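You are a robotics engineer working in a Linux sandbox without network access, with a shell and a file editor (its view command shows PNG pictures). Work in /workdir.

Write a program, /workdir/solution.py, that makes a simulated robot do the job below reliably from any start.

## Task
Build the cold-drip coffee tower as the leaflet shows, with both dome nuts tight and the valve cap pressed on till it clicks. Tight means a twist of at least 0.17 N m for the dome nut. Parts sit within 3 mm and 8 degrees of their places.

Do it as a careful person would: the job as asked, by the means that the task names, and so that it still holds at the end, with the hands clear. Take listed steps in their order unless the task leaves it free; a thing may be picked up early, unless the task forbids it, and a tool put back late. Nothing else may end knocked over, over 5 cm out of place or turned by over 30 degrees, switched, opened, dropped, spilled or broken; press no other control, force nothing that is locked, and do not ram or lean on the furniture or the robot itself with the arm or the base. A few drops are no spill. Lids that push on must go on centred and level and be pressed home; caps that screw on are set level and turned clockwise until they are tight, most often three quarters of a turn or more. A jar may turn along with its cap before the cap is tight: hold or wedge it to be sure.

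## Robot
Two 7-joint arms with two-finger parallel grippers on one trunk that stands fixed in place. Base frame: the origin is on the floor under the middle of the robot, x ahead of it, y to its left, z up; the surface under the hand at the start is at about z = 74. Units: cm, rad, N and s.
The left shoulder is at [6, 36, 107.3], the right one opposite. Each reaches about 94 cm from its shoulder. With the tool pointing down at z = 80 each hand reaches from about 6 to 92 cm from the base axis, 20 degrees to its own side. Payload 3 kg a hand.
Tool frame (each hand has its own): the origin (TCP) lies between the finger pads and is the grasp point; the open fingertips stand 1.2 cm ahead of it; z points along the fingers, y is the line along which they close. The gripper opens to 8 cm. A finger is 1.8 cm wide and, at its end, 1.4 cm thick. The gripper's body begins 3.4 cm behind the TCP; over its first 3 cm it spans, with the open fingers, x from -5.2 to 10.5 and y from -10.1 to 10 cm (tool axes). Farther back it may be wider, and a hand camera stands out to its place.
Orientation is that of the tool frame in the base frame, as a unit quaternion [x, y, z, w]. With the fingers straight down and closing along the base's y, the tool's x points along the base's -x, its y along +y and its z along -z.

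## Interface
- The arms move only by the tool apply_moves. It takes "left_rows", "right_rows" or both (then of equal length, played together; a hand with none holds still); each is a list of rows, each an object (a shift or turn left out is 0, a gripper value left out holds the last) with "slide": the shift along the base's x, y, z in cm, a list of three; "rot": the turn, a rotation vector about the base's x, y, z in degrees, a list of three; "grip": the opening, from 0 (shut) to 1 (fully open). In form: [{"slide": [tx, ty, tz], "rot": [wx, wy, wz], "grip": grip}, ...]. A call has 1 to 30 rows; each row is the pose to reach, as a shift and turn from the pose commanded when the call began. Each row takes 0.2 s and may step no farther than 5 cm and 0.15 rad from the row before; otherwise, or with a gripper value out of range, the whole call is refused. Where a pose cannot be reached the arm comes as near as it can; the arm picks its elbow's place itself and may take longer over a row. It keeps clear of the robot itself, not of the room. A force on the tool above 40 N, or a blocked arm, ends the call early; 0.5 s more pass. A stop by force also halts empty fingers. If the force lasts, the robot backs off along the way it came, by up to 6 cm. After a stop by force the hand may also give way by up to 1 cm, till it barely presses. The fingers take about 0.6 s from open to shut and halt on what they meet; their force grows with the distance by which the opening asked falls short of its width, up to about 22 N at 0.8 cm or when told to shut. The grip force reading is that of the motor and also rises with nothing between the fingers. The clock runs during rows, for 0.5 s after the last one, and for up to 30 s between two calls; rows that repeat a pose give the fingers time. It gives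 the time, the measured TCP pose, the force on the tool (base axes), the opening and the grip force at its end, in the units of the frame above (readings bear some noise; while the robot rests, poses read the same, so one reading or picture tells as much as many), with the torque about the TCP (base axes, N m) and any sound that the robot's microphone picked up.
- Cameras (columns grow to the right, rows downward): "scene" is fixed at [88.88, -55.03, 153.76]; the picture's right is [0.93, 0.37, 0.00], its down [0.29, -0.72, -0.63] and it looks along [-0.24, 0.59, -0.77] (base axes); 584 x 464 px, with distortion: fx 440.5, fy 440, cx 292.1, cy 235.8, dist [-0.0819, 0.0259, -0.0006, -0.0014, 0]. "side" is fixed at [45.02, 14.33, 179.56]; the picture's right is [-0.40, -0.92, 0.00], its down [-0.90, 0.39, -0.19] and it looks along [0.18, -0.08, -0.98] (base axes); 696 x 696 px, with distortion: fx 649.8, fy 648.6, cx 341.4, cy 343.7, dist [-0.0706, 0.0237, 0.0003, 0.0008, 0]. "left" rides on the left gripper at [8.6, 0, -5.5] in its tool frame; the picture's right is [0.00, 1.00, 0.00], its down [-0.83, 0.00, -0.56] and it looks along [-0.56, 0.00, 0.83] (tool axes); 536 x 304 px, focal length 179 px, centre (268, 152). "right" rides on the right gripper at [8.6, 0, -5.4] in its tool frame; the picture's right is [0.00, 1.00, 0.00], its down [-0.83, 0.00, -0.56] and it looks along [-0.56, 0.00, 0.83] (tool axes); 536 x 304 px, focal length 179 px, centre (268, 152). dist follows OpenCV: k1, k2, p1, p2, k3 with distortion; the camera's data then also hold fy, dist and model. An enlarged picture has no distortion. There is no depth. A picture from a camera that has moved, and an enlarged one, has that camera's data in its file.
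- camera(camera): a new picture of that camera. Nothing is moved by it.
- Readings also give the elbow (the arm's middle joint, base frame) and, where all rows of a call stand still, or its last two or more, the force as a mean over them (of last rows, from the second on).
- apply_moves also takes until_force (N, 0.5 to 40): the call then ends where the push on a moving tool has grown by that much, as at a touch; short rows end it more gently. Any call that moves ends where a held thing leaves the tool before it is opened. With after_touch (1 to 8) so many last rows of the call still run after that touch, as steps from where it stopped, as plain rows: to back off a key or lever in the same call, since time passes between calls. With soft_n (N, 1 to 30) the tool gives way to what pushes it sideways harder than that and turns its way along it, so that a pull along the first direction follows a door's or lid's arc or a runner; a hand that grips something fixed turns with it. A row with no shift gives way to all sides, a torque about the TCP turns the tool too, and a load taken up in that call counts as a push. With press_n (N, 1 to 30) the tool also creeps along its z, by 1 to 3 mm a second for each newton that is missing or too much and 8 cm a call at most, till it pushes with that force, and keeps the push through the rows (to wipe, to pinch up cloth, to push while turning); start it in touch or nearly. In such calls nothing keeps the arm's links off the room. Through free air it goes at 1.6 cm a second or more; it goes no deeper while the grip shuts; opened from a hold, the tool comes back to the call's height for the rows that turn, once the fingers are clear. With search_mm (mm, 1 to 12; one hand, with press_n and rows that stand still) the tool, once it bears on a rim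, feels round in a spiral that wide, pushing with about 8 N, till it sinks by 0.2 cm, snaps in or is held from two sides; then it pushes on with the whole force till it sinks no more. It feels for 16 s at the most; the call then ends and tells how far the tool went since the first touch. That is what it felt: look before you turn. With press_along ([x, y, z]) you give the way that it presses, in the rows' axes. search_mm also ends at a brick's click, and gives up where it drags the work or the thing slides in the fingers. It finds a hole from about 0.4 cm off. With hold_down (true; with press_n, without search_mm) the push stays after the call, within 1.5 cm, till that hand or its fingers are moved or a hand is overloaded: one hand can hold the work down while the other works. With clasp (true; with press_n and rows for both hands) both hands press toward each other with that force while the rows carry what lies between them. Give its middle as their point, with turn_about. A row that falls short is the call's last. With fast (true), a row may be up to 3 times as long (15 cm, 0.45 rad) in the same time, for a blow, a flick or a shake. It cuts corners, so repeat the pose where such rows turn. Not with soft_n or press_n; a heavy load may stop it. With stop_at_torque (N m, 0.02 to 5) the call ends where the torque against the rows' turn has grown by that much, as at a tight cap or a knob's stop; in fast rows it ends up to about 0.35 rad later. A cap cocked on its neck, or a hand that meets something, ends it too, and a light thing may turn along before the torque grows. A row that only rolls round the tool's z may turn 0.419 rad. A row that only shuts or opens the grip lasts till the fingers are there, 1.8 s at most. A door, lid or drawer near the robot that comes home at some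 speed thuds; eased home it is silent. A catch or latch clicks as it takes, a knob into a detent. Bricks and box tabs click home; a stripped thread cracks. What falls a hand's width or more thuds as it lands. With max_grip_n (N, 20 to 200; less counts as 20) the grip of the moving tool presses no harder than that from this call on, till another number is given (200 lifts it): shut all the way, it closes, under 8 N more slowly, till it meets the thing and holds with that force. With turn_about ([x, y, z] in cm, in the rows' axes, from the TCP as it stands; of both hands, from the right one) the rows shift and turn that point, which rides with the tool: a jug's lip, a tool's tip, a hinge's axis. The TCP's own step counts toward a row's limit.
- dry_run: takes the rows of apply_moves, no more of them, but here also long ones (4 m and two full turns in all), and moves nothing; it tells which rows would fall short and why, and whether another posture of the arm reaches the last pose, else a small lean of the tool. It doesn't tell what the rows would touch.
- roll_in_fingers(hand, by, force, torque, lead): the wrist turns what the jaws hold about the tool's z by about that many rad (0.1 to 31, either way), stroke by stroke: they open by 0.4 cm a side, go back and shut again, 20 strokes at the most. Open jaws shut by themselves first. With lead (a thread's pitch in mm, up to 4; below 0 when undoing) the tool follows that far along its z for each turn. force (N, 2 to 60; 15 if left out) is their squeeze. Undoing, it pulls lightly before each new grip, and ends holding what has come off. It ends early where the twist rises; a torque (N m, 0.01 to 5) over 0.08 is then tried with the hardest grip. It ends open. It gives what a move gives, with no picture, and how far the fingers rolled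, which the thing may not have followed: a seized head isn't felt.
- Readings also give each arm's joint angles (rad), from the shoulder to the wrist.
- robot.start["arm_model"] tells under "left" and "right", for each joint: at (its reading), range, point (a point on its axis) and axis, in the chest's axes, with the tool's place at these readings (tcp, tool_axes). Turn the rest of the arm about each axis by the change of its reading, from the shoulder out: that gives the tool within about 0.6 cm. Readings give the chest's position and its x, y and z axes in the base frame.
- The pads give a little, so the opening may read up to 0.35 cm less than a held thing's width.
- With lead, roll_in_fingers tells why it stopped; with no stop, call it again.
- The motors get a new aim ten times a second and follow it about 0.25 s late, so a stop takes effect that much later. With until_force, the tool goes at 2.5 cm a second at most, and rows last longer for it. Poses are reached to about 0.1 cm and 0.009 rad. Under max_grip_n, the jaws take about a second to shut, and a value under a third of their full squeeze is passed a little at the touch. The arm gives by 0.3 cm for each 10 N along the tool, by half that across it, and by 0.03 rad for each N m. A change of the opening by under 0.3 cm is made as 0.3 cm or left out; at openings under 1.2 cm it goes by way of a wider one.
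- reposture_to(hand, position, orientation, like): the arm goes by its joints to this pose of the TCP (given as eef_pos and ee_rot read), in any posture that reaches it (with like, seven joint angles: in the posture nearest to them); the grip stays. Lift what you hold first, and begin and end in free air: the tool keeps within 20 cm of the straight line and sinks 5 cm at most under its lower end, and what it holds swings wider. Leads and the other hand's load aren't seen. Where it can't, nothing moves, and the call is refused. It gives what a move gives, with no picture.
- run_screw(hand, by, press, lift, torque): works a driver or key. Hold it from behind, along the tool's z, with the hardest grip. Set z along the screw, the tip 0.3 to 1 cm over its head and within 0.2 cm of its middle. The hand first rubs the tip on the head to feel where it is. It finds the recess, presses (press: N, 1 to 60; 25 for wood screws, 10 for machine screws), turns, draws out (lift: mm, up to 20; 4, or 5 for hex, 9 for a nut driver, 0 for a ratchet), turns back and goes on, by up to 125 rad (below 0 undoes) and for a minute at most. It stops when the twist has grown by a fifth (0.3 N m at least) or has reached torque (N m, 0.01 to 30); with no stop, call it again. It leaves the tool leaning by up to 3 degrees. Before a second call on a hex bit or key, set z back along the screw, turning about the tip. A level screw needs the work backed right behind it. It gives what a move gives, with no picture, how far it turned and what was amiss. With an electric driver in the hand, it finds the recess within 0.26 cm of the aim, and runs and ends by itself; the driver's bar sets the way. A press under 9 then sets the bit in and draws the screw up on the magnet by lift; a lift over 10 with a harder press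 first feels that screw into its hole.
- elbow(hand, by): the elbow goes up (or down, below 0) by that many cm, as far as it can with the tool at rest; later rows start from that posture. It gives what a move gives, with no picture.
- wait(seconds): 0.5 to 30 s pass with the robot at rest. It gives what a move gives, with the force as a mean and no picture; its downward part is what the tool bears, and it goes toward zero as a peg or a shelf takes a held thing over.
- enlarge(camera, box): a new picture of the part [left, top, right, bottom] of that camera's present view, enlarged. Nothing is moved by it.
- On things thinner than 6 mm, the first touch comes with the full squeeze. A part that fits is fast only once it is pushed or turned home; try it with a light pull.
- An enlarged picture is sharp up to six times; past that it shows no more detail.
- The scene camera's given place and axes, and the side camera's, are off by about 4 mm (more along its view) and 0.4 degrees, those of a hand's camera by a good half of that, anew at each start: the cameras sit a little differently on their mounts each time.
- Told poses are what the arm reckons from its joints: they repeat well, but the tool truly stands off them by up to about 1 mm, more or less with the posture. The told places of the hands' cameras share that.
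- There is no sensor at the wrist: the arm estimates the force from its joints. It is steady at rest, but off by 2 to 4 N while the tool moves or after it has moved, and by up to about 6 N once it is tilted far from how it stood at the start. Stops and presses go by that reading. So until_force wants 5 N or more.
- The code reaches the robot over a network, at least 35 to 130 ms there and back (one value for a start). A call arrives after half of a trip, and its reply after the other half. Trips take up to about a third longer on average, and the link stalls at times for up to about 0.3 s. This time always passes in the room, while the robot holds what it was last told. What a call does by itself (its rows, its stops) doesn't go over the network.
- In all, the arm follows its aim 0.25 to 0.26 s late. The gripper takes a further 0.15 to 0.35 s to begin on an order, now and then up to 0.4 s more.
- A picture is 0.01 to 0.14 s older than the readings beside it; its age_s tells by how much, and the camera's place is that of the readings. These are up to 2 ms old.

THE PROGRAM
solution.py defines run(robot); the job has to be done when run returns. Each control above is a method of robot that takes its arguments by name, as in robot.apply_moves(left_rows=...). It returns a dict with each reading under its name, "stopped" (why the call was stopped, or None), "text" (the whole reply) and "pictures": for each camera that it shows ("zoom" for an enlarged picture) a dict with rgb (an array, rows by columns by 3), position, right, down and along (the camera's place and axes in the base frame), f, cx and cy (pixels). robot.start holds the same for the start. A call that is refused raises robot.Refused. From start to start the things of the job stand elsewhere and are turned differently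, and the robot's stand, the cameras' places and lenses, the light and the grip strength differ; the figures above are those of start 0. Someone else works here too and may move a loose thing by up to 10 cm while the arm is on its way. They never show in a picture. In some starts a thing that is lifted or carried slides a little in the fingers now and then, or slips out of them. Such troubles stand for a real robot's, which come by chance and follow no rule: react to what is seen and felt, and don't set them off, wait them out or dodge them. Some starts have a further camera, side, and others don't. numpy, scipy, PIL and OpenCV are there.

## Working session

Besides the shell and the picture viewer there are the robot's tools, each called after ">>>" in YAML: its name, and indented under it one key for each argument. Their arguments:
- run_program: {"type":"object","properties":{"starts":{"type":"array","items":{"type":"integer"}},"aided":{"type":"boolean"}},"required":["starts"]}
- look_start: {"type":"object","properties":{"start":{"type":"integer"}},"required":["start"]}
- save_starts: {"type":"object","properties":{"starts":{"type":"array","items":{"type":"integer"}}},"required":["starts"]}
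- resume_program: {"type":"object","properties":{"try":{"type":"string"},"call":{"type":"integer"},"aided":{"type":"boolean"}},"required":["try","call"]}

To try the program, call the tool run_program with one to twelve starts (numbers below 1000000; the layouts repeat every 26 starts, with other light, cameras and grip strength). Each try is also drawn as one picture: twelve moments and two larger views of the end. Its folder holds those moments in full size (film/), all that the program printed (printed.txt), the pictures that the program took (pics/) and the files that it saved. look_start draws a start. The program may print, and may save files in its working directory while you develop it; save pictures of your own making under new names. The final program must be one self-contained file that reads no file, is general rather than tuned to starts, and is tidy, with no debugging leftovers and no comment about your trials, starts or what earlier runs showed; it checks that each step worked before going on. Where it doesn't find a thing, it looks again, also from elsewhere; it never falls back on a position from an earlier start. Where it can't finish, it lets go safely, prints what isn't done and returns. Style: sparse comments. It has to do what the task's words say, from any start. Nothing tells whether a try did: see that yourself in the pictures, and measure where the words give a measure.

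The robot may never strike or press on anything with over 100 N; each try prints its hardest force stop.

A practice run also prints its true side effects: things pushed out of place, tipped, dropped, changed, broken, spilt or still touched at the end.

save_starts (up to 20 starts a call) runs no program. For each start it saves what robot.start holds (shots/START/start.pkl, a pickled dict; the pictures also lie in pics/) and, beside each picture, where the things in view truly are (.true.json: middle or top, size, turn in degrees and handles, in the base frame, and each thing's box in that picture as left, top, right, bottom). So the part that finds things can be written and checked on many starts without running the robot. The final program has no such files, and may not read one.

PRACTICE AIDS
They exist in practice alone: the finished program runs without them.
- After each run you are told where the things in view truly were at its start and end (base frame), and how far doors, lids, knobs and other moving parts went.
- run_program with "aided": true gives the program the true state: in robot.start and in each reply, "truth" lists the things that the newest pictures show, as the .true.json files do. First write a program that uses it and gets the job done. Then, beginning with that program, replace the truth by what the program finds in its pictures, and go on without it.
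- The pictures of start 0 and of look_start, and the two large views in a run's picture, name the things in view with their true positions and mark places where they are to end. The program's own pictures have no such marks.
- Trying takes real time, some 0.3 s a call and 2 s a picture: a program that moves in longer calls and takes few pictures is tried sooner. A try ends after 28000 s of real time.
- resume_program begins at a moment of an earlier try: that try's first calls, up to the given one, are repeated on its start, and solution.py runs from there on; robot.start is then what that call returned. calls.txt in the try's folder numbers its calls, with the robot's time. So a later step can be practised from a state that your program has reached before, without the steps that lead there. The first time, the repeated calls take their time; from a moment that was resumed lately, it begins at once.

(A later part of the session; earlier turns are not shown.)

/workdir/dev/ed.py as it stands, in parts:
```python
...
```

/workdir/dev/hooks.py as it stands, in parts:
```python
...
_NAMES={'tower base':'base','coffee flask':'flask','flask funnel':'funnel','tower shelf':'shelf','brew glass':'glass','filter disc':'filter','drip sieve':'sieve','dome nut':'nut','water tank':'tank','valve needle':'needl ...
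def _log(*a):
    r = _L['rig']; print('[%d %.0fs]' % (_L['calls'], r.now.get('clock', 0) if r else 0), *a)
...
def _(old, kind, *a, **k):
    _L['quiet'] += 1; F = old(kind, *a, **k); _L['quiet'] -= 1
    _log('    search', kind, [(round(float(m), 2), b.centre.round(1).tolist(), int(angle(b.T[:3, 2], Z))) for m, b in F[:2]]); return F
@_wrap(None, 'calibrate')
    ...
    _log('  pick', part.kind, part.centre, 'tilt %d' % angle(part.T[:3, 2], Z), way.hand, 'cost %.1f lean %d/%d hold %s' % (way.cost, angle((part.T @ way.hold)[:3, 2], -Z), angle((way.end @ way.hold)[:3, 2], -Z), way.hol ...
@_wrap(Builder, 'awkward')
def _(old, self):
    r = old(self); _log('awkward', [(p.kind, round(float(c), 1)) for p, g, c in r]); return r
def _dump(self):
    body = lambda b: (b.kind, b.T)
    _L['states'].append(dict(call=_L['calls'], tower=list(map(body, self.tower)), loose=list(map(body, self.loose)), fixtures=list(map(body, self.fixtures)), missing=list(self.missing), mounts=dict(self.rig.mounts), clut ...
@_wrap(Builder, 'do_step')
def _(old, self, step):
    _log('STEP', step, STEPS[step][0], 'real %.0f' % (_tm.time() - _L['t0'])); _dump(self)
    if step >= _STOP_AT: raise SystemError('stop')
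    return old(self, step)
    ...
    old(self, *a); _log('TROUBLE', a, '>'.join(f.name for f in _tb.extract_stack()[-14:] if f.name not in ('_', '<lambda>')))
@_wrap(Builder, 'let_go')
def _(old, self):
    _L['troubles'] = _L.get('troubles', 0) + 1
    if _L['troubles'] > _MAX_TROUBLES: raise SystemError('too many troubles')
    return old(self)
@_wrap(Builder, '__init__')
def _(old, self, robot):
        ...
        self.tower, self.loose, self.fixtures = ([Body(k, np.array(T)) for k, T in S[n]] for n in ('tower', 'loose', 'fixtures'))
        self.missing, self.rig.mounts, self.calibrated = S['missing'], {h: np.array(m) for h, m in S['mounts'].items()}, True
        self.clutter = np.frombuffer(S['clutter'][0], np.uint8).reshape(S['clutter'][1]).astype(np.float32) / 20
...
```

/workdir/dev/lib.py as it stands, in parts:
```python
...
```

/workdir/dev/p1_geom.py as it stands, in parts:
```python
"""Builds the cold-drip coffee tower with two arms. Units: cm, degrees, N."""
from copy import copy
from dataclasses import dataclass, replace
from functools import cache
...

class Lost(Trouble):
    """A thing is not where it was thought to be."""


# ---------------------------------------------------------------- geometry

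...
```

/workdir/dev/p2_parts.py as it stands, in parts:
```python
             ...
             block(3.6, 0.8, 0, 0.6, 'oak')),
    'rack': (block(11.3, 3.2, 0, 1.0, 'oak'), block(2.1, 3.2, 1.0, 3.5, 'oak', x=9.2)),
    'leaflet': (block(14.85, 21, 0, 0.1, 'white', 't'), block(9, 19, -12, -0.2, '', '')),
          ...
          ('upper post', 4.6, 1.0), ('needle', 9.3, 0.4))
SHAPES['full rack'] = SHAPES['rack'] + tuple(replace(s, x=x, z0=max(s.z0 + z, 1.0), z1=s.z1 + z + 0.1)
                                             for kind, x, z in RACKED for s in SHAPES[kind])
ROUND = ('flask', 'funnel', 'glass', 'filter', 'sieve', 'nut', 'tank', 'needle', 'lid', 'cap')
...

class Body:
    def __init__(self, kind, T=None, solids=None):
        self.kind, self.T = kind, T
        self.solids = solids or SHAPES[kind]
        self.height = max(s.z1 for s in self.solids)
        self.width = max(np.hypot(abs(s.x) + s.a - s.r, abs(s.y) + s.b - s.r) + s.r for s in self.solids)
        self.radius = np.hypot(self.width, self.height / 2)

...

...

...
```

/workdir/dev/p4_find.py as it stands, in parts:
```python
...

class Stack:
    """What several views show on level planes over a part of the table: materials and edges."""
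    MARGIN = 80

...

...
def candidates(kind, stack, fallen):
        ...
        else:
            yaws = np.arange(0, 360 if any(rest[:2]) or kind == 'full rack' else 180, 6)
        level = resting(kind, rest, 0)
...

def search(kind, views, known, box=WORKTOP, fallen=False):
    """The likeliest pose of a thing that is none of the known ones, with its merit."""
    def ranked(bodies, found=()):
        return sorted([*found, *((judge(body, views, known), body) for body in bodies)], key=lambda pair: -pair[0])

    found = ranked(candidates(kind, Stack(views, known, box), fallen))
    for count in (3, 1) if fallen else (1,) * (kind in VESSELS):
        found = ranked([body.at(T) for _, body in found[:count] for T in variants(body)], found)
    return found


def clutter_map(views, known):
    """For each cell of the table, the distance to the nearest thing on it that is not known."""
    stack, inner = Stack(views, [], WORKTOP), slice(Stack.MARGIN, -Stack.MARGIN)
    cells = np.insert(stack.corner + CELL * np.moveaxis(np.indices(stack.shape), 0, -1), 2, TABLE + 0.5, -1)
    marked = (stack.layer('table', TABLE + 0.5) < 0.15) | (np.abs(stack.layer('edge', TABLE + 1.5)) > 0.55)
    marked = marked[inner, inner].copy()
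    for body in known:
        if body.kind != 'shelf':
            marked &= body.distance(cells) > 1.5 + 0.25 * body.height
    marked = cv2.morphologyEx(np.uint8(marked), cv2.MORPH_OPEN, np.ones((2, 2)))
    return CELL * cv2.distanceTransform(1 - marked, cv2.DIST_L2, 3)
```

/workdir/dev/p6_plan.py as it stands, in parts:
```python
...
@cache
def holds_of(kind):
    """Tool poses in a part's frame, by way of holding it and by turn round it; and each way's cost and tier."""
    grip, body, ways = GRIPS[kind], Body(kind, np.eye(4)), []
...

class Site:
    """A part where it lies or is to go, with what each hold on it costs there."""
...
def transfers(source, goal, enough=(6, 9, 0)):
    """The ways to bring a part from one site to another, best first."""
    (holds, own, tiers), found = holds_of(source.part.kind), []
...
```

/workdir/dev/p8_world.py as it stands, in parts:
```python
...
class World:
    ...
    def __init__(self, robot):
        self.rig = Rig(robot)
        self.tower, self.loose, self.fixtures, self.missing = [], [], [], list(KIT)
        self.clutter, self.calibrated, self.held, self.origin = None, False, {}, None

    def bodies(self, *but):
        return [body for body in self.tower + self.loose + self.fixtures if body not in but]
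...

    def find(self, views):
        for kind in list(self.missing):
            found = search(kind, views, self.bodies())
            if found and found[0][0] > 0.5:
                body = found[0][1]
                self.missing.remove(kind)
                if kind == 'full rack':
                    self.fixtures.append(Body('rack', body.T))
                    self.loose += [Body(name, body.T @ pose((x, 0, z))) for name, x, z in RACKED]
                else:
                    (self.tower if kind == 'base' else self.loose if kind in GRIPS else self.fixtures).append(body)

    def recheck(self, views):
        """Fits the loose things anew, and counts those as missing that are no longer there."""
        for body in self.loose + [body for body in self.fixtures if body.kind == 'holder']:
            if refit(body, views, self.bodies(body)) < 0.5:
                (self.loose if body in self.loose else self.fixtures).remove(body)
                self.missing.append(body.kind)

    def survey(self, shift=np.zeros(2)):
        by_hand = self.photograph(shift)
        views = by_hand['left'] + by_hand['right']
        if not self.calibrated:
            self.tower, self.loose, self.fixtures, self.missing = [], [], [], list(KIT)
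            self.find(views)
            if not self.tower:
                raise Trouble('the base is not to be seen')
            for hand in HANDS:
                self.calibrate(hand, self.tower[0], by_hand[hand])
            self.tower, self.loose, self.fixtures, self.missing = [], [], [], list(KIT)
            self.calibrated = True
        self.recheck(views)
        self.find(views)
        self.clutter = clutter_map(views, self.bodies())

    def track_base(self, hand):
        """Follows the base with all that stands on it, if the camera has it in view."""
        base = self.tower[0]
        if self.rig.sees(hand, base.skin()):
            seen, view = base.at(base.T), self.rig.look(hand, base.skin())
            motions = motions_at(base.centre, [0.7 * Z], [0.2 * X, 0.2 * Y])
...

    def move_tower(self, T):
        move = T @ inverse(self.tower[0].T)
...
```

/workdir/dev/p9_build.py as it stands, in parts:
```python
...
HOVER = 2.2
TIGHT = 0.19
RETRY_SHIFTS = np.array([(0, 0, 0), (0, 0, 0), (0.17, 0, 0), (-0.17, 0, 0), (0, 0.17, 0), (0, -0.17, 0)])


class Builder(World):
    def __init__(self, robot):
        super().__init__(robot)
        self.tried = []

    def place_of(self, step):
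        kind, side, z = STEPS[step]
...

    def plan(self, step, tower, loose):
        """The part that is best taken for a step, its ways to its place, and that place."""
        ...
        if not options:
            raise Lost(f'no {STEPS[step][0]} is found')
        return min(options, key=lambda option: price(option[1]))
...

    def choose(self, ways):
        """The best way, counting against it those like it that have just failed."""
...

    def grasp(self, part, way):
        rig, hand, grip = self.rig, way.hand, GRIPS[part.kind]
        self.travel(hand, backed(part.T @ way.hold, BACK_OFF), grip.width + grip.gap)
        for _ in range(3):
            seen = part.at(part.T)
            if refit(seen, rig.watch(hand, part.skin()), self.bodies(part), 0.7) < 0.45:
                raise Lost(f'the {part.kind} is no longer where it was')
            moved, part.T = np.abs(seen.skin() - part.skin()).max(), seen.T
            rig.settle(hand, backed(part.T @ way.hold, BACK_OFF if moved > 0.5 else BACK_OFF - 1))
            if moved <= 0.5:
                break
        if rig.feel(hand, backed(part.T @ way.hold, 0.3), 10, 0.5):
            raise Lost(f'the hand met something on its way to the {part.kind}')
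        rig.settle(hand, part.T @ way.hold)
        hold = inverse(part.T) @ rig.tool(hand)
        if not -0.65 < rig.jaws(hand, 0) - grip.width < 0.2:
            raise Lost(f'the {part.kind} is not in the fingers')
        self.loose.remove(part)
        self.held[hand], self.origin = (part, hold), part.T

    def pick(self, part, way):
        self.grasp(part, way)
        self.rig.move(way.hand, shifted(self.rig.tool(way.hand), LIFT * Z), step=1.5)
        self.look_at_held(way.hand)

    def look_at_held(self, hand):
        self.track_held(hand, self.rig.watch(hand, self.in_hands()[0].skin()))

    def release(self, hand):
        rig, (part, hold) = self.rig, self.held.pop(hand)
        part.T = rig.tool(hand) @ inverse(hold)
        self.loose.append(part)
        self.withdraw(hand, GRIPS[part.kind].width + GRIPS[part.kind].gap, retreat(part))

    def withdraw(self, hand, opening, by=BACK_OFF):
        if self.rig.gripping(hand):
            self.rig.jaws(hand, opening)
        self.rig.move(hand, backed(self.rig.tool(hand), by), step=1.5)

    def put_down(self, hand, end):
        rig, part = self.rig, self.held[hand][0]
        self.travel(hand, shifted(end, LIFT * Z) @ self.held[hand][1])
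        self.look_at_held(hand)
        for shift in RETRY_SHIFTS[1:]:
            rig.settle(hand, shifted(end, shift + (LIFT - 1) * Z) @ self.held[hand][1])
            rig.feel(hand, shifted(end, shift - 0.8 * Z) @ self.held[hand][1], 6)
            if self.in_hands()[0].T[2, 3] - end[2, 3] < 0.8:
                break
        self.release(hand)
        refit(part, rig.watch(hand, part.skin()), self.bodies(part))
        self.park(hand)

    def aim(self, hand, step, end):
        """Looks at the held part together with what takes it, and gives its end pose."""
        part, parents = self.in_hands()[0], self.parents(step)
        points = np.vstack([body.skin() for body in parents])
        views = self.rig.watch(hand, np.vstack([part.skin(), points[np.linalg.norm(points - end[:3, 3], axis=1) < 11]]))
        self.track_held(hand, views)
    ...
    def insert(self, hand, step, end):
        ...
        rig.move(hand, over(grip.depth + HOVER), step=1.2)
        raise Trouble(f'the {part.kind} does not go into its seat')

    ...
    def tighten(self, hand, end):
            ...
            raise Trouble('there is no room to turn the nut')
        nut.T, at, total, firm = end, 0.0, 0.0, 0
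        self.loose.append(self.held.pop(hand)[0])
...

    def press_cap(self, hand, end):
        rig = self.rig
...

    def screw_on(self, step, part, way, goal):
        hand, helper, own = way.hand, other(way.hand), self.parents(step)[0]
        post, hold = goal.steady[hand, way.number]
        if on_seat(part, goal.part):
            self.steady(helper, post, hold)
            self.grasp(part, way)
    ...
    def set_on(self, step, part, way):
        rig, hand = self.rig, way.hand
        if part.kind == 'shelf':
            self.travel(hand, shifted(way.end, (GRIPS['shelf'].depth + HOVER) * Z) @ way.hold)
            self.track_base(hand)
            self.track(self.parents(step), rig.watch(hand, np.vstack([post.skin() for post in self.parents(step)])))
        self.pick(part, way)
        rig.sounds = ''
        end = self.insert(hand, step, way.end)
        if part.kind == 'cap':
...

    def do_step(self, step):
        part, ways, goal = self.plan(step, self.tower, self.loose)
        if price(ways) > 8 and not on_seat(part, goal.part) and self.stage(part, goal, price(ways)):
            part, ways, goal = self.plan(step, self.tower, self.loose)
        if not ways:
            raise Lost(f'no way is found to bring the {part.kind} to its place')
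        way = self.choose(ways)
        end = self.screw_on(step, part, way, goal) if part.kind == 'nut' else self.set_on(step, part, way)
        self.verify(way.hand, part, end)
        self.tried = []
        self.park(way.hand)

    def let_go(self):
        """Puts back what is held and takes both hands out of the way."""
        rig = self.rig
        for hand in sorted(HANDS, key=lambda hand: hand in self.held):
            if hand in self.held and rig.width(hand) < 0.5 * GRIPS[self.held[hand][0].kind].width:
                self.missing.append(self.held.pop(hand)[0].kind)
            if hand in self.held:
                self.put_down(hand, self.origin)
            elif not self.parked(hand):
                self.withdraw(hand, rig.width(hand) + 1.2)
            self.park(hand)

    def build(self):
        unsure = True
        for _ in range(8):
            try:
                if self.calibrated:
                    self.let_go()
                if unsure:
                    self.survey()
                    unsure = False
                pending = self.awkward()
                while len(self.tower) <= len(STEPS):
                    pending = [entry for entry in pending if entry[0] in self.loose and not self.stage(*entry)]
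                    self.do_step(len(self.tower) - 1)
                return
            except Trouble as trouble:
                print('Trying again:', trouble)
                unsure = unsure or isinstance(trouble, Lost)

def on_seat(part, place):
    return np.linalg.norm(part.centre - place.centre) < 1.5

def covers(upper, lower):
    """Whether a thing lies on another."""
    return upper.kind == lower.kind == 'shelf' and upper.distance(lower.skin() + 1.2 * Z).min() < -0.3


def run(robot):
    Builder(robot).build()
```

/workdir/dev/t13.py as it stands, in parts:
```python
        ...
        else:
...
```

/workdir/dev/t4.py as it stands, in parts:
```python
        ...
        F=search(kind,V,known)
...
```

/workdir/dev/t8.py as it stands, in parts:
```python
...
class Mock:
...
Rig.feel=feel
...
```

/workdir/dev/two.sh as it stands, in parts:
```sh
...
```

```bash
cd /workdir && (sh dev/two.sh t13 all > v/t13.out 2>&1 &) ; grep -h TROUBLE runs/02[0-2]_*/printed.txt | sed 's/^\[[^]]*\] //' | sed "s/',) .*build>/ /" | cut -c1-150 | sort | uniq -c | sort -rn | head -30; python3 - <<'E'
exec(open('/workdir/dev/lib.py').read())
R=sum((pickle.load(open('/workdir/v/ref%d.pkl'%k,'rb')) for k in (0,1)),[])
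import collections
D=collections.defaultdict(list)
for run,n,kind,T,K,m,_ in R:
    if m>.5: D[kind].append('%d/%.1f'%(angle(T[:3,2],Z),Body(kind,T).skin()[:,2].min()-74))
for k,v in D.items(): print(k,' '.join(sorted(v,key=lambda s:int(s.split('/')[0]))))
E
```

```text
      7     if _L['troubles'] > _MAX_TROUBLES: raise SystemError('too many troubles')
      5 TROUBLE ('no way is found to bring the shelf to its place do_step
      4 TROUBLE ('the hand met something on its way to the shelf do_step>set_on>pick>grasp
      4 TROUBLE ('no way is found to bring the cap to its place do_step
      3 TROUBLE ('no way is found to bring the nut to its place do_step
      3 TROUBLE ('no upper post is found do_step>plan
      2 TROUBLE ('the lid does not go into its seat do_step>set_on>insert
      2 TROUBLE ('the cap did not click do_step>set_on>press_cap
      2 TROUBLE ('no way is found to bring the tank to its place do_step
      1 TROUBLE ('the tank is no longer where it was do_step>set_on>pick>grasp
      1 TROUBLE ('the sieve is no longer where it was do_step>set_on>pick>grasp
      1 TROUBLE ('the nut is not in the fingers do_step>screw_on>pick>grasp
      1 TROUBLE ('the lower post does not go into its seat do_step>set_on>insert
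      1 TROUBLE ('the filter is not in the fingers do_step>set_on>pick>grasp
      1 TROUBLE ('stopped in row 8 (right hand): the held thing left the tool; the commanded pose is now the measured one do_step>set_on>insert>travel>move>pl
      1 TROUBLE ('stopped in row 7 (right hand): the held thing left the tool; the commanded pose is now the measured one do_step>set_on>insert>travel>move>pl
      1 TROUBLE ('stopped in row 6 (right hand): the held thing left the tool; the commanded pose is now the measured one do_step>set_on>insert>travel>move>pl
      1 TROUBLE ('stopped in row 1 (right hand): the force on the tool passed its limit at 44 N (the readings are from after the stop); the commanded pose is 
      1 TROUBLE ('no cap is found do_step>plan
lower post 0/1.0 0/0.0 0/2.8 0/0.0 0/0.0 0/2.8 0/2.8 81/0.1 82/0.1 85/0.9 88/-0.2 88/-0.1 89/0.0 89/-0.0 89/-0.0 89/0.0 92/1.1 96/0.2 98/0.1 101/0.2
shelf 0/-0.1 0/1.4 0/-0.1 0/1.5 0/1.3 0/1.4 1/1.2 2/-0.1 6/0.9 7/-0.1 7/-0.1 8/-0.1 11/-0.0 11/0.0 17/-0.1 90/-1.3 178/-0.3
flask 0/0.1 0/2.9 0/0.1 0/0.1 0/2.9 0/0.1 0/0.1 0/0.1 12/2.5 50/-0.1
filter 0/-0.0 0/-0.0 0/-0.0 0/1.2 10/1.4 10/1.6 61/0.1 110/0.3 110/0.3 110/0.2 111/-0.3
lid 0/3.4 0/0.0 0/0.0 0/0.0 0/0.0 0/0.0 0/0.0 0/0.0 26/-0.0
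nut 0/0.0 0/0.0 0/0.0 0/0.0 12/3.2 89/-0.1 89/-0.1
upper post 0/1.1 0/0.1 14/1.0 26/1.2 65/0.3 74/1.5 77/0.1 84/0.7 89/-0.0 89/0.0 90/0.0 96/-0.2 97/-0.1 98/0.1 98/1.4 103/1.2
funnel 0/-0.0 0/-0.0 0/2.8 0/-0.0 0/-0.0 0/-0.0 121/0.1 178/0.2
glass 86/0.1 88/-0.1 89/-0.0 89/-0.0 89/0.1 89/-0.0 89/-0.4 90/-0.3
tank 0/0.0 89/-0.1 89/-0.0 90/-0.0 90/-0.1 92/-0.0
needle 89/0.0 89/-0.0 89/0.1 89/0.1 90/-0.0 90/0.1 91/-0.1 101/0.0
sieve 0/-0.0 0/-0.0 0/-0.0 0/-0.0
```

```bash
cd /workdir && grep TROUBLE runs/02[0-2]_*/printed.txt | grep -v _MAX_ | sed "s/',) .*//; s/printed.txt://; s/runs.//; s/TROUBLE ('//" | cut -c1-110; grep -n -A14 'STEP 16' runs/022_start43/printed.txt | cut -c1-170 | head -40
```

```text
021_start0/[428 527s] no way is found to bring the nut to its place
021_start0/[478 558s] no way is found to bring the nut to its place
021_start0/[528 595s] no way is found to bring the nut to its place
021_start10/[286 380s] the filter is not in the fingers
021_start10/[863 1266s] the lid does not go into its seat
021_start10/[947 1349s] the lid does not go into its seat
021_start2/[817 1247s] stopped in row 1 (right hand): the force on the tool passed its limit at 44 N (the read
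021_start2/[916 1337s] the cap did not click
021_start2/[960 1392s] the cap did not click
021_start4/[214 258s] the lower post does not go into its seat
021_start9/[735 1108s] the tank is no longer where it was
021_start9/[788 1140s] no way is found to bring the tank to its place
021_start9/[838 1171s] no way is found to bring the tank to its place
022_start26/[307 388s] the sieve is no longer where it was
022_start29/[231 317s] stopped in row 7 (right hand): the held thing left the tool; the commanded pose is now 
022_start29/[424 524s] stopped in row 6 (right hand): the held thing left the tool; the commanded pose is now 
022_start29/[508 599s] no upper post is found
022_start29/[558 628s] no upper post is found
022_start29/[608 662s] no upper post is found
022_start34/[445 598s] stopped in row 8 (right hand): the held thing left the tool; the commanded pose is now 
022_start34/[517 664s] the hand met something on its way to the shelf
022_start34/[587 730s] the hand met something on its way to the shelf
022_start34/[806 1104s] the nut is not in the fingers
022_start38/[462 550s] the hand met something on its way to the shelf
022_start38/[525 600s] the hand met something on its way to the shelf
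022_start42/[446 574s] no way is found to bring the shelf to its place
022_start42/[496 603s] no way is found to bring the shelf to its place
022_start42/[546 636s] no way is found to bring the shelf to its place
022_start42/[596 670s] no way is found to bring the shelf to its place
022_start42/[646 703s] no way is found to bring the shelf to its place
022_start45/[885 1304s] no way is found to bring the cap to its place
022_start45/[935 1331s] no way is found to bring the cap to its place
022_start45/[985 1358s] no cap is found
022_start45/[1035 1386s] no way is found to bring the cap to its place
022_start45/[1085 1413s] no way is found to bring the cap to its place
290:[823 1251s] STEP 16 cap real 1267
291-[823 1251s]   pick cap [ 50.34 -28.73  74.9 ] tilt 0 left cost 2.2 lean 10/10 hold [0.   0.   1.75] to [ 76.37   6.57 108.52]
292-[829 1260s]     refit cap v2 merit 1.36 share 0.54 moved [-0.01  0.21  0.  ] 
293-[833 1265s]     feel 10 met False left [-0.03 -0.02 -0.07] F [0.4, 0.6, 2.4]
294-[838 1268s]     held cap shares [([55], 55, 2)] slid(tool) [-0.01 -0.    0.08] swung [-0.   0.2 -0. ] w 2.37 v2 
295-[841 1274s]     track_base base v1 share 0.59 moved [-0.05  0.05  0.  ] turn [0.   0.   0.03] ERR [ 0.12  0.12 -0.08] tilt 0.0/0 yaw 0.1
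296-[843 1274s]     held cap shares [([56], 56, 2)] slid(tool) [-0.03  0.   -0.01] swung [ 0.    0.08 -0.  ] w 2.37 v2 
297-[843 1274s]     track needle v2 share 0.47 moved [-0.32 -0.17  0.01] turn [ 4.87 -5.09 -0.15] ERR [ 0.09  0.15 -0.09] tilt 2.1/0
298-[846 1276s]     held cap shares [([55], 55, 2)] slid(tool) [-0.    0.    0.01] swung [-0.    0.04 -0.  ] w 2.37 v2 
299-[846 1276s]     track needle v2 share 0.45 moved [-0. -0.  0.] turn [-0.07 -0.13 -0.  ] ERR [ 0.08  0.15 -0.09] tilt 2.0/0
300-[850 1281s]     feel 8 met True left [ 0.04 -0.04  0.96] F [-0.3, 0.6, 2.1]
301-[851 1283s]    apply_moves ['heard: snap', "stopped in row 6 (left hand): the force on the tool changed by as much as was asked; the commanded pose now lies on the ro
302-[851 1283s]     feel 14 met True left [-0.03  0.01  1.04] F [0.4, 1.2, 2.7]
303-[855 1285s]     verify cap v2 share 0.62 moved [0.02 0.04 0.01] turn [ 0.27  0.67 -0.  ] 
304-                                                                                                                                                                      
```

```bash
cd /workdir && cat v/t13.out | grep -c ' ok ' ; cat v/t13.out | grep BAD | cut -c1-80; cat > /tmp/e1.py <<'E'
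exec(open('/workdir/dev/ed.py').read())
# ---- p1, p2
sub('p1','from copy import copy\n','from collections import Counter\nfrom contextlib import suppress\nfrom copy import copy\n')
sub('p1','''class Lost(Trouble):
    """A thing is not where it was thought to be."""


''','')
for f in ('p7','p9'): sub(f,'raise Lost(','raise Trouble(')
sub('p2',"""block(2.1, 3.2, 1.0, 3.5, 'oak', x=9.2)),""","""block(2.1, 3.2, 1.0, 3.5, 'oak', x=9.2),
             *(block(0.5, 0.5, 1.0, 2.4, '', '', x=x) for x in (-9.2, -4.6, 0.0, 4.6))),""")
sub('p2',"SHAPES['rack'] + tuple(replace(s, x=x, z0=max(s.z0 + z, 1.0), z1=s.z1 + z + 0.1)\n                                             for","SHAPES['rack'][:2] + tuple(replace(s, x=x, z0=max(s.z0 + z, 1.0), z1=s.z1 + z + 0.1)\n                                                 for")
sub('p2','''class Body:
    def __init__(self, kind, T=None, solids=None):
        self.kind, self.T = kind, T
''','''class Body:
    """A thing with its pose. Its worth is the merit that it had when it was found:
    0 where it is known by touch, and infinite where it is in doubt."""

    def __init__(self, kind, T=None, solids=None):
        self.kind, self.T, self.worth = kind, T, 0.95
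''')
# ---- p4
sub('p4',"kind == 'full rack' else 180","'rack' in kind else 180")
sub('p4','''

class Stack:''','''# The least merit with which a thing counts as found, where that is not the usual.
FAIR_MERIT = {'shelf': 0.5, 'rest': 0.5, 'holder': 0.5, 'glass': 0.55, 'nut': 0.8, 'cap': 0.8}


class Stack:''')
span('p4','def search(','def clutter_map','''def search(kind, views, known, box=WORKTOP, fallen=False):
    """Poses of a thing that is none of the known ones, the likeliest first, each with its merit as its worth."""
    def ranked(bodies, found=()):
        for body in bodies:
            body.worth = judge(body, views, known)
        return sorted([*found, *bodies], key=lambda body: -body.worth)

    found = ranked(candidates(kind, Stack(views, known, box), fallen))
    for count in (3, 1) if fallen else (1,) * (kind in VESSELS):
        found = ranked([body.at(T) for body in found[:count] for T in variants(body)], found)
    return found


def locate(lost, views, known):
    """Looks for a thing as things usually lie, where it was last, fallen near there, and fallen anywhere."""
    fair, boxes = FAIR_MERIT.get(lost.kind, 0.62), [(WORKTOP, 0.15)]
    found = [(body.worth, body) for body in search(lost.kind, views, known)[:1]]
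    if lost.T is not None:
        last, (x, y) = lost.at(lost.T), lost.centre[:2]
        last.worth = judge(last, views, known)
        found.append((last.worth, last))
        boxes.insert(0, ((x - 18, x + 18, y - 18, y + 18), 0.45))
    for box, enough in boxes if lost.kind in GRIPS else ():
        if all(body.worth < fair + enough for _, body in found):
            found += [(body.worth - 0.1, body) for body in search(lost.kind, views, known, box, True)[:1]]
    return max((pair for pair in found if pair[1].worth > fair), key=lambda pair: pair[0], default=(0, None))[1]


''')
# ---- p6
span('p6','@cache\ndef holds_of','class Site:','''def good_holds(kind):
    """Tool poses on a part, each with its cost and its tier."""
    grip, long = GRIPS[kind], Body(kind).height > 5
    for tier, pitches in enumerate(PITCHES):
        for (rank, height), offset, pitch in product(enumerate(grip.heights), grip.offsets, pitches):
            backs = (0, 0.45, 0.8) + (1.0,) * ('post' in kind) if pitch >= 30 and long else (0,)
            for back, way in product(backs, (1, -1) if pitch % 180 else (1,)):
                T = backed(pose((offset, 0, height), spin(Y, way * pitch) @ DOWN), back)
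                for turn in (0, 5, 10) if tier == 2 and kind in ROUND else (0,):
                    yield pose(R=spin(Z, turn)) @ T, 0.4 * rank + back + abs(offset) / 3, tier


def makeshift_holds(kind):
    """Holds that only serve to right a part: aslant on a shelf, or with a corner of the pads on a low part."""
    grip, body = GRIPS[kind], Body(kind)
    if kind == 'shelf':
        for offset, (skew, height), way, pitch in product(grip.offsets, ((12, 1.3), (22, 0.8)), (1, -1), (0, 20, -20)):
            yield pose((offset, 0, height), spin(X, way * skew) @ spin(Y, pitch) @ DOWN), 2 + abs(offset) / 3, 3
    elif body.height < 5:
        rim = min(body.solids, key=lambda solid: abs(2 * solid.a - grip.width))
        line = np.outer(np.arange(rim.z0, rim.z1, 0.05), Z)
        for height, pitch, back in product(np.arange(rim.z0 - 0.7, rim.z1, 0.3), range(-165, 181, 15), (0, 0.4, 0.8)):
            T = backed(pose(height * Z, spin(Y, pitch) @ DOWN), back)
            gripped = 0.05 * np.sum(np.abs(carry(inverse(T), line)).max(1) < 0.9)
            if abs(pitch) >= 30 and gripped > 0.42:
                yield T, 0.5 / gripped + back, 3


@cache
def holds_of(kind):
    """Tool poses in a part's frame, by way of holding it and by turn round it; and each way's cost and tier."""
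    body, palm = Body(kind, np.eye(4)), np.array([ball for ball in hand_balls(GRIPS[kind].width) if ball[2] < -4])
    turns = pose(R=spin(Z, np.arange(0, 360, 15 if kind in ROUND else 180 if kind == 'shelf' else 90)))
    ways = [(turns @ T, cost, tier) for T, cost, tier in [*good_holds(kind), *makeshift_holds(kind)]
            if np.min(body.distance(carry(T, palm[:, :3])) - palm[:, 3]) > 0.3]
    return tuple(map(np.array, zip(*ways)))


''')
sub('p6','''    """The ways to bring a part from one site to another, best first."""''','''    """The ways to bring a part from one site to another, best first. Holds are tried tier by tier,
    till the cost is low enough."""''')
# ---- p8
sub('p8',"KIT = (","SURVEY_SHIFTS = np.array([(0, 0), (-6, 6), (-3, -6)])\nKIT = (")
span('p8','        self.tower, self.loose, self.fixtures, self.missing = [], [], [], list(KIT)\n        self.clutter','    def bodies(','''        self.tower, self.loose, self.fixtures, self.missing = [], [], [], []
        self.clutter, self.area, self.held, self.origin = None, None, {}, None

''')
span('p8','    def find(self','    def move_tower','''    def find(self, views):
        """Looks for the missing things. Of those that were seen before, the surest is taken first."""
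        guesses = {body: locate(body, views, self.bodies()) for body in self.missing if body.T is not None}
        for body in sorted(self.missing, key=lambda body: -guesses[body].worth if guesses.get(body) else 0):
            seen = guesses.get(body)
            if body.T is None or seen and any(np.linalg.norm(seen.centre - part.centre) < 2.5 for part in self.loose):
                seen = locate(body, views, self.bodies())
            if seen:
                self.missing.remove(body)
                body.T, body.worth = seen.T, seen.worth
                if body.kind == 'full rack':
                    self.fixtures.append(Body('rack', body.T))
                    self.loose += [Body(kind, body.T @ pose((x, 0, z))) for kind, x, z in RACKED]
                else:
                    group = self.tower if body.kind == 'base' else self.loose if body.kind in GRIPS else self.fixtures
                    group.append(body)

    def take_stock(self, views):
        self.tower, self.loose, self.fixtures, self.missing = [], [], [], [Body(kind) for kind in KIT]
        self.find(views)
        if not self.tower:
            raise Trouble('the base is not to be seen')

    def recheck(self, views):
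        """Fits all things anew. Parts that no longer show as well as they did count as missing."""
        for body in [self.tower[0]] + [body for body in self.fixtures if body.kind in ('holder', 'rack')]:
            seen = body.at(body.T)
            if refit(seen, views, self.bodies(body)) < 0.4:
                seen = locate(body, views, self.bodies(body, *self.tower * (body.kind == 'base'))) or body
            if body.kind != 'base':
                body.T = seen.T
            elif np.abs(seen.skin() - body.skin()).max() > 0.5:
                self.move_tower(seen.T @ pose(R=spin(Z, 180 * (seen.T[:, 0] @ body.T[:, 0] < 0))))
        for part in [part for part in self.loose if part.worth]:
            seen = part.at(part.T)
            if part.worth < np.inf and refit(seen, views, self.bodies(part)) > min(part.worth - 0.1, 0.85):
                part.T = seen.T
            else:
                self.loose.remove(part)
                self.missing.append(part)

    def survey(self, first=0):
        """Looks over the table, and again from elsewhere while a part is missing."""
        for shift in np.roll(SURVEY_SHIFTS, -first, 0):
            by_hand = self.photograph(shift)
            views = by_hand['left'] + by_hand['right']
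            if self.area is None:
                self.take_stock(views)
                for hand in HANDS:
                    self.calibrate(hand, self.tower[0], by_hand[hand])
                self.take_stock(views)
                feet = np.vstack([body.skin() for body in self.bodies() if body.kind != 'leaflet'])
                self.area = cv2.convexHull(np.float32(feet[:, :2]))
            else:
                self.recheck(views)
                self.find(views)
            self.clutter = clutter_map(views, self.bodies())
            if all(body.kind in ('rest', 'holder', 'leaflet') for body in self.missing):
                break

    def track_base(self, hand):
        """Follows the base with all that stands on it, if the camera has it in view."""
        base = self.tower[0]
        if self.rig.sees(hand, base.skin()):
            seen, view, others = base.at(base.T), self.rig.look(hand, base.skin()), self.round_about(base)
            share = fit(seen, [view], others, motions_at(base.centre, [0.7 * Z], [0.2 * X, 0.2 * Y]), 0.5)
            if share > 0.3:
                self.move_tower(seen.T)
            elif share < 0.2 and len(view.edges(base, others, 0.3)[0]) > 100:
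                raise Trouble('the base is no longer where it was')

''')
E
python3 /tmp/e1.py; grep -n "Lost" dev/p*.py dev/hooks.py dev/x_drop.py
```

```text
0
dev/p9_build.py:367:                unsure = unsure or isinstance(trouble, Lost)
```

```bash
cd /workdir && cat > /tmp/e2.py <<'E'
exec(open('/workdir/dev/ed.py').read())
sub('p9',"TIGHT = 0.19\n","TIGHT = 0.19\nAWKWARD = 8\nATTEMPTS = 6\n")
sub('p9',"        self.tried = []\n\n    def place_of","        self.tried, self.doubts = [], []\n\n    def place_of")
span('p9','    def plan(self','    def choose(','''    def at_seat(self, part):
        return on_seat(part, self.place_of(len(self.tower) - 1))

    def plan(self, step, tower, loose):
        """The part that is best taken for a step, its ways to its place, and that place."""
        parts, options = [part for part in loose if part.kind == STEPS[step][0]], []
        for part in [part for part in parts if on_seat(part, self.place_of(step))] or parts:
            rest = [body for body in loose if body is not part]
            scene = Scene(tower + rest + self.fixtures, clutter=self.clutter)
            goal = self.goal(step, scene, tower)
            if part.kind == 'nut' and on_seat(part, goal.part):
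                part.T = pose(part.T[:3, 3], goal.part.T[:3, :3])
                return part, transfers(goal, goal), goal
            blocked = any(covers(body, part) or goal.part.distance(body.skin()).min() < 0 for body in rest)
            options.append((part, [] if blocked else transfers(Site(self.rig.arms, part, scene), goal), goal))
        if not options:
            raise Trouble(f'no {STEPS[step][0]} is found')
        return min(options, key=lambda option: (price(option[1]), -option[0].centre[2]))

    def prospects(self):
        """The loose parts with their places, and the cost of bringing them there when their turn comes."""
        tower, loose, found = list(self.tower), list(self.loose), []
        for step in range(len(tower) - 1, len(STEPS)):
            if any(part.kind == STEPS[step][0] for part in loose):
                part, ways, goal = self.plan(step, tower, loose)
                loose.remove(part)
                found.append((part, goal, price(ways)))
            tower.append(self.place_of(step))
        return found

    def spots(self, part):
        """Poses in which the part could be put down for a while, the handiest first, each with the one it settles in."""
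        scene, spots = Scene(self.bodies(part), clutter=self.clutter), []
        grid = np.array([(x, y, TABLE + 1.0) for x in range(44, 81, 2) for y in range(-44, 45, 2)])
        inside = [cv2.pointPolygonTest(self.area, point[:2], True) + 1.5 for point in grid]
        room = np.min([body.distance(grid) for body in scene.bodies] + [scene.room(grid) + 1, inside], 0) - part.radius
        for k in np.argsort(np.hypot(grid[:, 0] - 56, grid[:, 1] / 2) / 4 - np.minimum(room, 6)):
            if room[k] > 0.5 and len(spots) < 10 and all(np.linalg.norm(grid[k] - spot) > 11 for spot in spots):
                spots.append(grid[k])
        for holder in self.fixtures:
            for x in (4.6, -4.6) if part.kind in VESSELS and holder.kind == 'holder' else ():
                if all(body.distance(carry(holder.T, (x, 0, 6))) > 3.3 for body in self.bodies(part, holder)):
                    yield (holder.T @ pose((x, 0, 0.9)),) * 2
        low = part.kind in ROUND and part.height < 5
        for pitch in (0, 22, 42) if low else SPARE_PITCHES.get(part.kind, (0,)):
            yaws = range(0, 360, 45) if pitch else (0,) if part.kind in ROUND else (0, 45, 90, 135)
            for spot, yaw in product(spots[:4] if low and pitch else spots, yaws):
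                yield tuple(shifted(resting(part.kind, (0, lean, 0), yaw).T, spot * (1, 1, 0))
                            for lean in (pitch, 0 if low else pitch))

    def stage(self, part, goal, now):
        """Puts a part down where it is easier to bring to its goal from, if there is such a place."""
        if self.at_seat(part) or any(covers(body, part) for body in self.loose if body is not part):
            return False
        arms, scene = self.rig.arms, Scene(self.bodies(part), clutter=self.clutter)
        source, best = Site(arms, part, scene), (np.inf, None)
        for T, settled in self.spots(part):
            ways = transfers(source, Site(arms, part.at(T), scene), (6, 9, 9, 0))
            if price(ways) < min(best[0], now - 1):
                onward = transfers(Site(arms, part.at(settled), goal.scene), goal, (6, 0))
                best = min(best, (max(price(ways), price(onward)), ways), key=lambda pair: pair[0])
            if best[0] < (5.5 if now < 12 else 9):
                break
        if best[0] >= now - 1:
            return False
        way = self.choose(best[1])
        self.pick(part, way)
        self.put_down(way.hand, way.end)
        self.tried = []
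        if part.worth == np.inf:
            self.survey()
        return True

    def make_room(self, part, place):
        """Moves aside the nearest thing that may be in the way of a part or of its place."""
        def distance(entry):
            return min(body.distance(entry[0].skin()).min() for body in (part, place))

        near = [entry for entry in self.prospects() if entry[0] is not part and distance(entry) < 8]
        return any(self.stage(body, goal, np.inf) for body, goal, _ in sorted(near, key=distance))

''')
sub('p9',"RETRY_SHIFTS = ","SPARE_PITCHES = {'glass': (55, 90), 'tank': (55, 90), 'needle': (88,), 'lower post': (0, 90), 'upper post': (0, 90)}\nRETRY_SHIFTS = ")
span('p9','    def grasp(','    def look_at_held','''    def grasp(self, part, way):
        rig, hand, grip = self.rig, way.hand, GRIPS[part.kind]
        balls, part.worth = hand_balls(grip.width + grip.gap), np.inf

        def short_by(distance):
            T = part.T @ way.hold
            lowest = np.min(carry(T, balls[:, :3])[:, 2] - balls[:, 3])
            return backed(shifted(T, max(TABLE + 0.05 - lowest, 0) * Z), distance)

        self.travel(hand, short_by(BACK_OFF), grip.width + grip.gap)
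        for _ in range(3):
            seen = part.at(part.T)
            if refit(seen, rig.watch(hand, part.skin()), self.bodies(part), 0.7) < 0.45:
                raise Trouble(f'the {part.kind} is no longer where it was')
            moved, part.T = np.abs(seen.skin() - part.skin()).max(), seen.T
            rig.settle(hand, short_by(BACK_OFF if moved > 0.5 else BACK_OFF - 1))
            if moved <= 0.5:
                break
        if rig.feel(hand, short_by(0.3), 10, 0.5):
            raise Trouble(f'the hand met something on its way to the {part.kind}')
        rig.settle(hand, short_by(0))
        hold = inverse(part.T) @ rig.tool(hand)
        if not -0.65 < rig.jaws(hand, 0) - grip.width < 0.2:
            raise Trouble(f'the {part.kind} is not in the fingers')
        self.loose.remove(part)
        self.held[hand] = part, hold

    def pick(self, part, way):
        self.grasp(part, way)
        if self.at_seat(part):
            rise = GRIPS[part.kind].depth + HOVER
        else:
            rise, self.origin = LIFT, part.T
        self.rig.move(way.hand, shifted(self.rig.tool(way.hand), rise * Z), step=1.5)
        self.look_at_held(way.hand)

''')
sub('p9',"        part.T = rig.tool(hand) @ inverse(hold)\n        self.loose.append(part)","        part.T, part.worth = rig.tool(hand) @ inverse(hold), 0\n        self.loose.append(part)")
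span('p9','    def put_down(','    def aim(','''    def put_down(self, hand, end):
        rig, part = self.rig, self.held[hand][0]
        self.travel(hand, shifted(end, LIFT * Z) @ self.held[hand][1])
        with suppress(Trouble):
            self.look_at_held(hand)
        deepest = part.at(end).skin()[:, 2].min() - TABLE + 1.2
        for shift in RETRY_SHIFTS[1:]:
            rig.settle(hand, shifted(end, shift + (LIFT - 1) * Z) @ self.held[hand][1])
            if not rig.feel(hand, shifted(end, shift - deepest * Z) @ self.held[hand][1], 6):
                raise Trouble(f'nothing bears the {part.kind}')
            if self.in_hands()[0].T[2, 3] - end[2, 3] < 0.8:
                break
        self.release(hand)
        worth = refit(part, rig.watch(hand, part.skin()), self.bodies(part))
        part.worth = worth if worth > 0.7 and is_borne(part, self.bodies(part)) else np.inf
        self.park(hand)

''')
sub('p9',"nut.T, at, total, firm = end, 0.0, 0.0, 0","nut.T, nut.worth, at, total, firm = end, 0, 0.0, 0.0, 0")
span('p9','    def press_cap(','    def screw_on(','''    def clicked(self, part):
        return part.kind == 'cap' and 'snap' in self.rig.sounds and self.at_seat(part)

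    def press_cap(self, hand, end):
        for force in (14, 20, 26):
            if not self.clicked(self.in_hands()[0]):
                self.rig.feel(hand, shifted(end, -1.0 * Z) @ self.held[hand][1], force, 0.2)
        if not self.clicked(self.in_hands()[0]):
            raise Trouble('the cap did not click')

    def inspect(self, hand, part, end):
        """Looks at a part in its seat, from elsewhere if need be. Tells whether it is seen, and whether it sits right."""
        turns = [2 * X, 2 * Y] + ([] if part.kind in ROUND else [2 * Z])
        motions, views = motions_at(end[:3, 3], turns, [0.08 * X, 0.08 * Y, 0.25 * Z]), []
        for vantage in [None] + vantages(self.rig.arms[hand], part.centre, 20, self.scene(hand), 2):
            if vantage is not None:
                self.travel(hand, vantage)
            points, part.T = part.at(end).skin(), end
            views += [self.rig.look(hand, points)] if views else self.rig.watch(hand, points)
            seen = best_fit(part, leanings(part), views, self.bodies(part), motions, 0.4) > part.fair_share
            off, lean = part.T[:3, 3] - end[:3, 3], angle(part.T[:3, 2], Z) / (2 if part.kind == 'needle' else 1)
            if seen and abs(off[2]) < 0.3 and np.hypot(*off[:2]) < 0.5 and lean < 5:
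                return True, True
        return seen, False

    def verify(self, hand, part, end):
        """Takes a part that was felt to go home as built in, unless it is seen to sit badly or to lie elsewhere."""
        seen, sits = self.inspect(hand, part, end)
        if seen and not sits and len(self.tried) < 2 and part.kind not in ('filter', 'nut', 'cap'):
            raise Trouble(f'the {part.kind} does not sit in its place')
        if not seen:
            part.T, part.worth = end, np.inf
            self.park(hand)
            self.survey()
            if part in self.loose and not self.at_seat(part):
                raise Trouble(f'the {part.kind} is not in its place')
        if not sits:
            self.doubts.append(len(self.tower))
        part.T = pose(np.r_[part.T[:2, 3], end[2, 3]], part.T[:3, :3]) if sits else end
        (self.loose if part in self.loose else self.missing).remove(part)
        self.tower.append(part)

''')
sub('p9',"        if on_seat(part, goal.part):\n            self.steady(","        if self.at_seat(part):\n            self.steady(")
sub('p9',"        rig.sounds = ''\n","")
sub('p9',"        rig, hand = self.rig, way.hand\n        if part.kind == 'shelf':","        rig, hand = self.rig, way.hand\n        if self.clicked(part):\n            return self.seat_of(step, way.end)\n        if part.kind == 'shelf':")
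span('p9','    def do_step(','def on_seat','''    def do_step(self, step):
        part, ways, goal = self.plan(step, self.tower, self.loose)
        for _ in range(3):
            if price(ways) <= AWKWARD:
                break
            if not self.stage(part, goal, price(ways)) and (ways or not self.make_room(part, goal.part)):
                break
            part, ways, goal = self.plan(step, self.tower, self.loose)
        if not ways:
            part.worth = np.inf
            raise Trouble(f'no way is found to bring the {part.kind} to its place')
        way = self.choose(ways)
        end = self.screw_on(step, part, way, goal) if part.kind == 'nut' else self.set_on(step, part, way)
        self.verify(way.hand, part, end)
        self.tried = []
        self.park(way.hand)

    def let_go(self):
        """Puts back what is held and takes both hands out of the way."""
        rig = self.rig
        for hand, (part, hold) in list(self.held.items()):
            part.T = rig.tool(hand) @ inverse(hold)
            if rig.width(hand) < 0.5 * GRIPS[part.kind].width:
                self.missing.append(self.held.pop(hand)[0])
            elif self.clicked(part):
                self.release(hand)
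        for hand in sorted(HANDS, key=lambda hand: hand in self.held):
            if hand in self.held:
                self.put_down(hand, self.origin)
            elif not self.parked(hand):
                self.withdraw(hand, rig.width(hand) + 1.2)
            self.park(hand)

    def carry_on(self, failures):
        if self.tower:
            self.let_go()
        self.survey(max(failures - 1, 0))
        pending = [entry for entry in self.prospects() if entry[2] > AWKWARD]
        while len(self.tower) <= len(STEPS):
            pending = [entry for entry in pending if entry[0] in self.loose and not self.stage(*entry)]
            self.do_step(len(self.tower) - 1)

    def build(self):
        failures = Counter()
        while len(self.tower) <= len(STEPS) and failures[len(self.tower)] < ATTEMPTS:
            try:
                self.carry_on(failures[len(self.tower)])
            except Exception as trouble:
                print('Trouble:', trouble)
                failures[len(self.tower)] += 1
        for _ in range(3):
            with suppress(Exception):
                self.let_go()
        for number, (kind, _, _) in enumerate(STEPS, 1):
            if number >= len(self.tower):
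                print(f'Not done: step {number}, the {kind}.')
            elif number in self.doubts:
                print(f'Step {number}: the {kind} was felt to go home, but not seen to sit right.')


''')
span('p9','def covers(','def run(','''def covers(upper, lower):
    """Whether a thing lies on another."""
    if upper.kind == lower.kind == 'shelf':
        return upper.distance(lower.skin() + 1.2 * Z).min() < -0.3
    return upper.centre[2] > lower.centre[2] + 0.6 and lower.distance(upper.skin() - 0.6 * Z).min() < -0.3


''')
# ---- hooks
sub('hooks',"[(round(float(m), 2), b.centre.round(1).tolist(), int(angle(b.T[:3, 2], Z))) for m, b in F[:2]]); return F","'fallen' * (len(a) > 3), [(round(float(b.worth), 2), b.centre.round(1).tolist(), int(angle(b.T[:3, 2], Z))) for b in F[:2]]); return F")
sub('hooks',"@_wrap(Builder, 'awkward')","@_wrap(Builder, 'prospects')")
sub('hooks',"for p, g, c in r]); return r","for p, g, c in r if c > 6]); return r")
sub('hooks',"missing=list(self.missing),","missing=[b.kind for b in self.missing], area=self.area.tolist(),")
sub('hooks',"raise SystemError('stop')","raise _Stop('stop')")
sub('hooks',"raise SystemError('too many troubles')","raise _Stop('too many troubles')")
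sub('hooks',"def _log(*a):","class _Stop(BaseException): pass\ndef _log(*a):")
sub('hooks',"""@_wrap(Builder, 'let_go')
def _(old, self):
    _L['troubles'] = _L.get('troubles', 0) + 1
    if _L['troubles'] > _MAX_TROUBLES: raise _Stop('too many troubles')
    return old(self)""","""@_wrap(Builder, 'carry_on')
def _(old, self, n):
    _L['troubles'] = _L.get('troubles', -1) + 1
    if _L['troubles'] > _MAX_TROUBLES: raise _Stop('too many troubles')
    try: return old(self, n)
    except Trouble: raise
    except Exception: _log('BUG', _tb.format_exc()[-900:]); raise""")
sub('hooks',"self.missing, self.rig.mounts, self.calibrated = S['missing'], {h: np.array(m) for h, m in S['mounts'].items()}, True","self.missing, self.rig.mounts, self.area = [Body(k) for k in S['missing']], {h: np.array(m) for h, m in S['mounts'].items()}, np.float32(S['area'])")
sub('t4',"F=search(kind,V,known)","F=[(b.worth,b) for b in search(kind,V,known)]")
sub('t13',"F=search(kind,V,K,box,True);","F=[(c.worth,c) for c in search(kind,V,K,box,True)];")
sub('t8',"def let_go(self): raise SystemError(LAST[0])","class Stop(BaseException): pass\n_co=Builder.carry_on\ndef carry_on(self,n):\n    try: _co(self,n)\n    except Trouble: raise Stop(LAST[0])\n    except Exception: raise Stop(traceback.format_exc()[-500:])")
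sub('t8',"Builder.let_go=let_go","Builder.carry_on=carry_on")
sub('t8',"except SystemError as e","except Stop as e")
sub('t8',"'put_down':.8}","'put_down':T[2,3]*0+sys._getframe(1).f_locals.get('deepest',0)}")
sub('t8',"if k in('insert','put_down') else T,force,step)","if k in('insert','put_down') else T,force,step) or k=='put_down'")
sub('t8',"s.w[h],h+'_torque'","s.w[h],h+'_finger_force':20*s.shut[h],h+'_torque'")
sub('t8',"s.notes=[]; s.turned=0","s.notes=[]; s.turned=0; s.shut=dict(left=0,right=0)")
sub('t8',"                    s.w[h]=r['grip']*8\n","                    s.w[h]=r['grip']*8; s.shut[h]=r['grip']==0\n")
sub('t8',"    B.find=find;","    B.find=find; B.recheck=lambda v:0;")
E
python3 /tmp/e2.py; python3 dev/mk.py; cat v/t13.out | grep -c ' ok ' ; cat v/t13.out | grep BAD | cut -c1-80; pgrep -f t13.py | wc -l
```

```text
0
0
```

```bash
cd /workdir; ls -la v/t13.out v/o0 v/o1; head -c 600 v/o0; ps aux | grep python | head -5 | cut -c1-150
```

```text
-rw-r--r-- 1 agent agent  616 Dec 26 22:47 v/o0
-rw-r--r-- 1 agent agent  616 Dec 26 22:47 v/o1
-rw-r--r-- 1 agent agent 1232 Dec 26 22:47 v/t13.out
Traceback (most recent call last):
  File "/workdir/dev/t13.py", line 20, in <module>
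    F=search(kind,V,K,box,True); e,a=apart(b,F[0][1]) if F else (9,9)
  File "/workdir/dev/p4_find.py", line 211, in search
    found = ranked(candidates(kind, Stack(views, known, box), fallen))
                   ~~~~~~~~~~^^^^^^^^^^^^^^^^^^^^^^^^^^^^^^^^^^^^^^^^
  File "/workdir/dev/p4_find.py", line 116, in candidates
    marks = marks_from_above(level) + marks * (long and rest[1] < 45)
                                      ~~~~~~^~~~~~~~~~~~~~~~~~~~~~~~~
agent     7460  0.0  0.0   4320  2656 ?        S    22:52   0:00 grep python
```

```bash
cd /workdir && python3 - <<'E'
exec(open('/workdir/dev/ed.py').read())
sub('p4',"marks = marks_from_above(level) + marks * (long and rest[1] < 45)","marks = marks_from_above(level) + (marks if long and rest[1] < 45 else [])")
E
export OMP_NUM_THREADS=1 OPENBLAS_NUM_THREADS=1; timeout 570 sh dev/two.sh t13 all > v/t13.out 2>&1; grep -c ' ok ' v/t13.out; grep BAD v/t13.out | cut -c1-80
```

```text
0
```

```bash
cd /workdir && pgrep -f t13.py | wc -l; cat v/o0 v/o1 | grep -c ' ok '; cat v/o0 v/o1 | grep -v ' ok ' | cut -c1-100 | head -30
```

```text
0
55
shelf 10 0 t0 | BAD 0.89/0.89 e19.4 a89 | 25
tank 10 2 t90 | BAD 0.57/0.93 e0.5 a0 | 17
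upper post 2 1 t14 | BAD 0.54/0.78 e1.1 a15 | 16
upper post 2 1 t26 | BAD 0.50/0.93 e0.7 a9 | 21
funnel 2 1 t0 | BAD 0.84/0.80 e25.5 a91 | 6
lower post 1 0 t0 | BAD 0.56/0.96 e21.4 a89 | 24
lower post 13 2 t0 | BAD 0.68/1.03 e17.9 a122 | 19
filter 4 0 t0 | BAD 1.19/1.08 e0.7 a12 | 5
shelf 4 1 t1 | BAD 0.64/0.73 e4.8 a70 | 20
```

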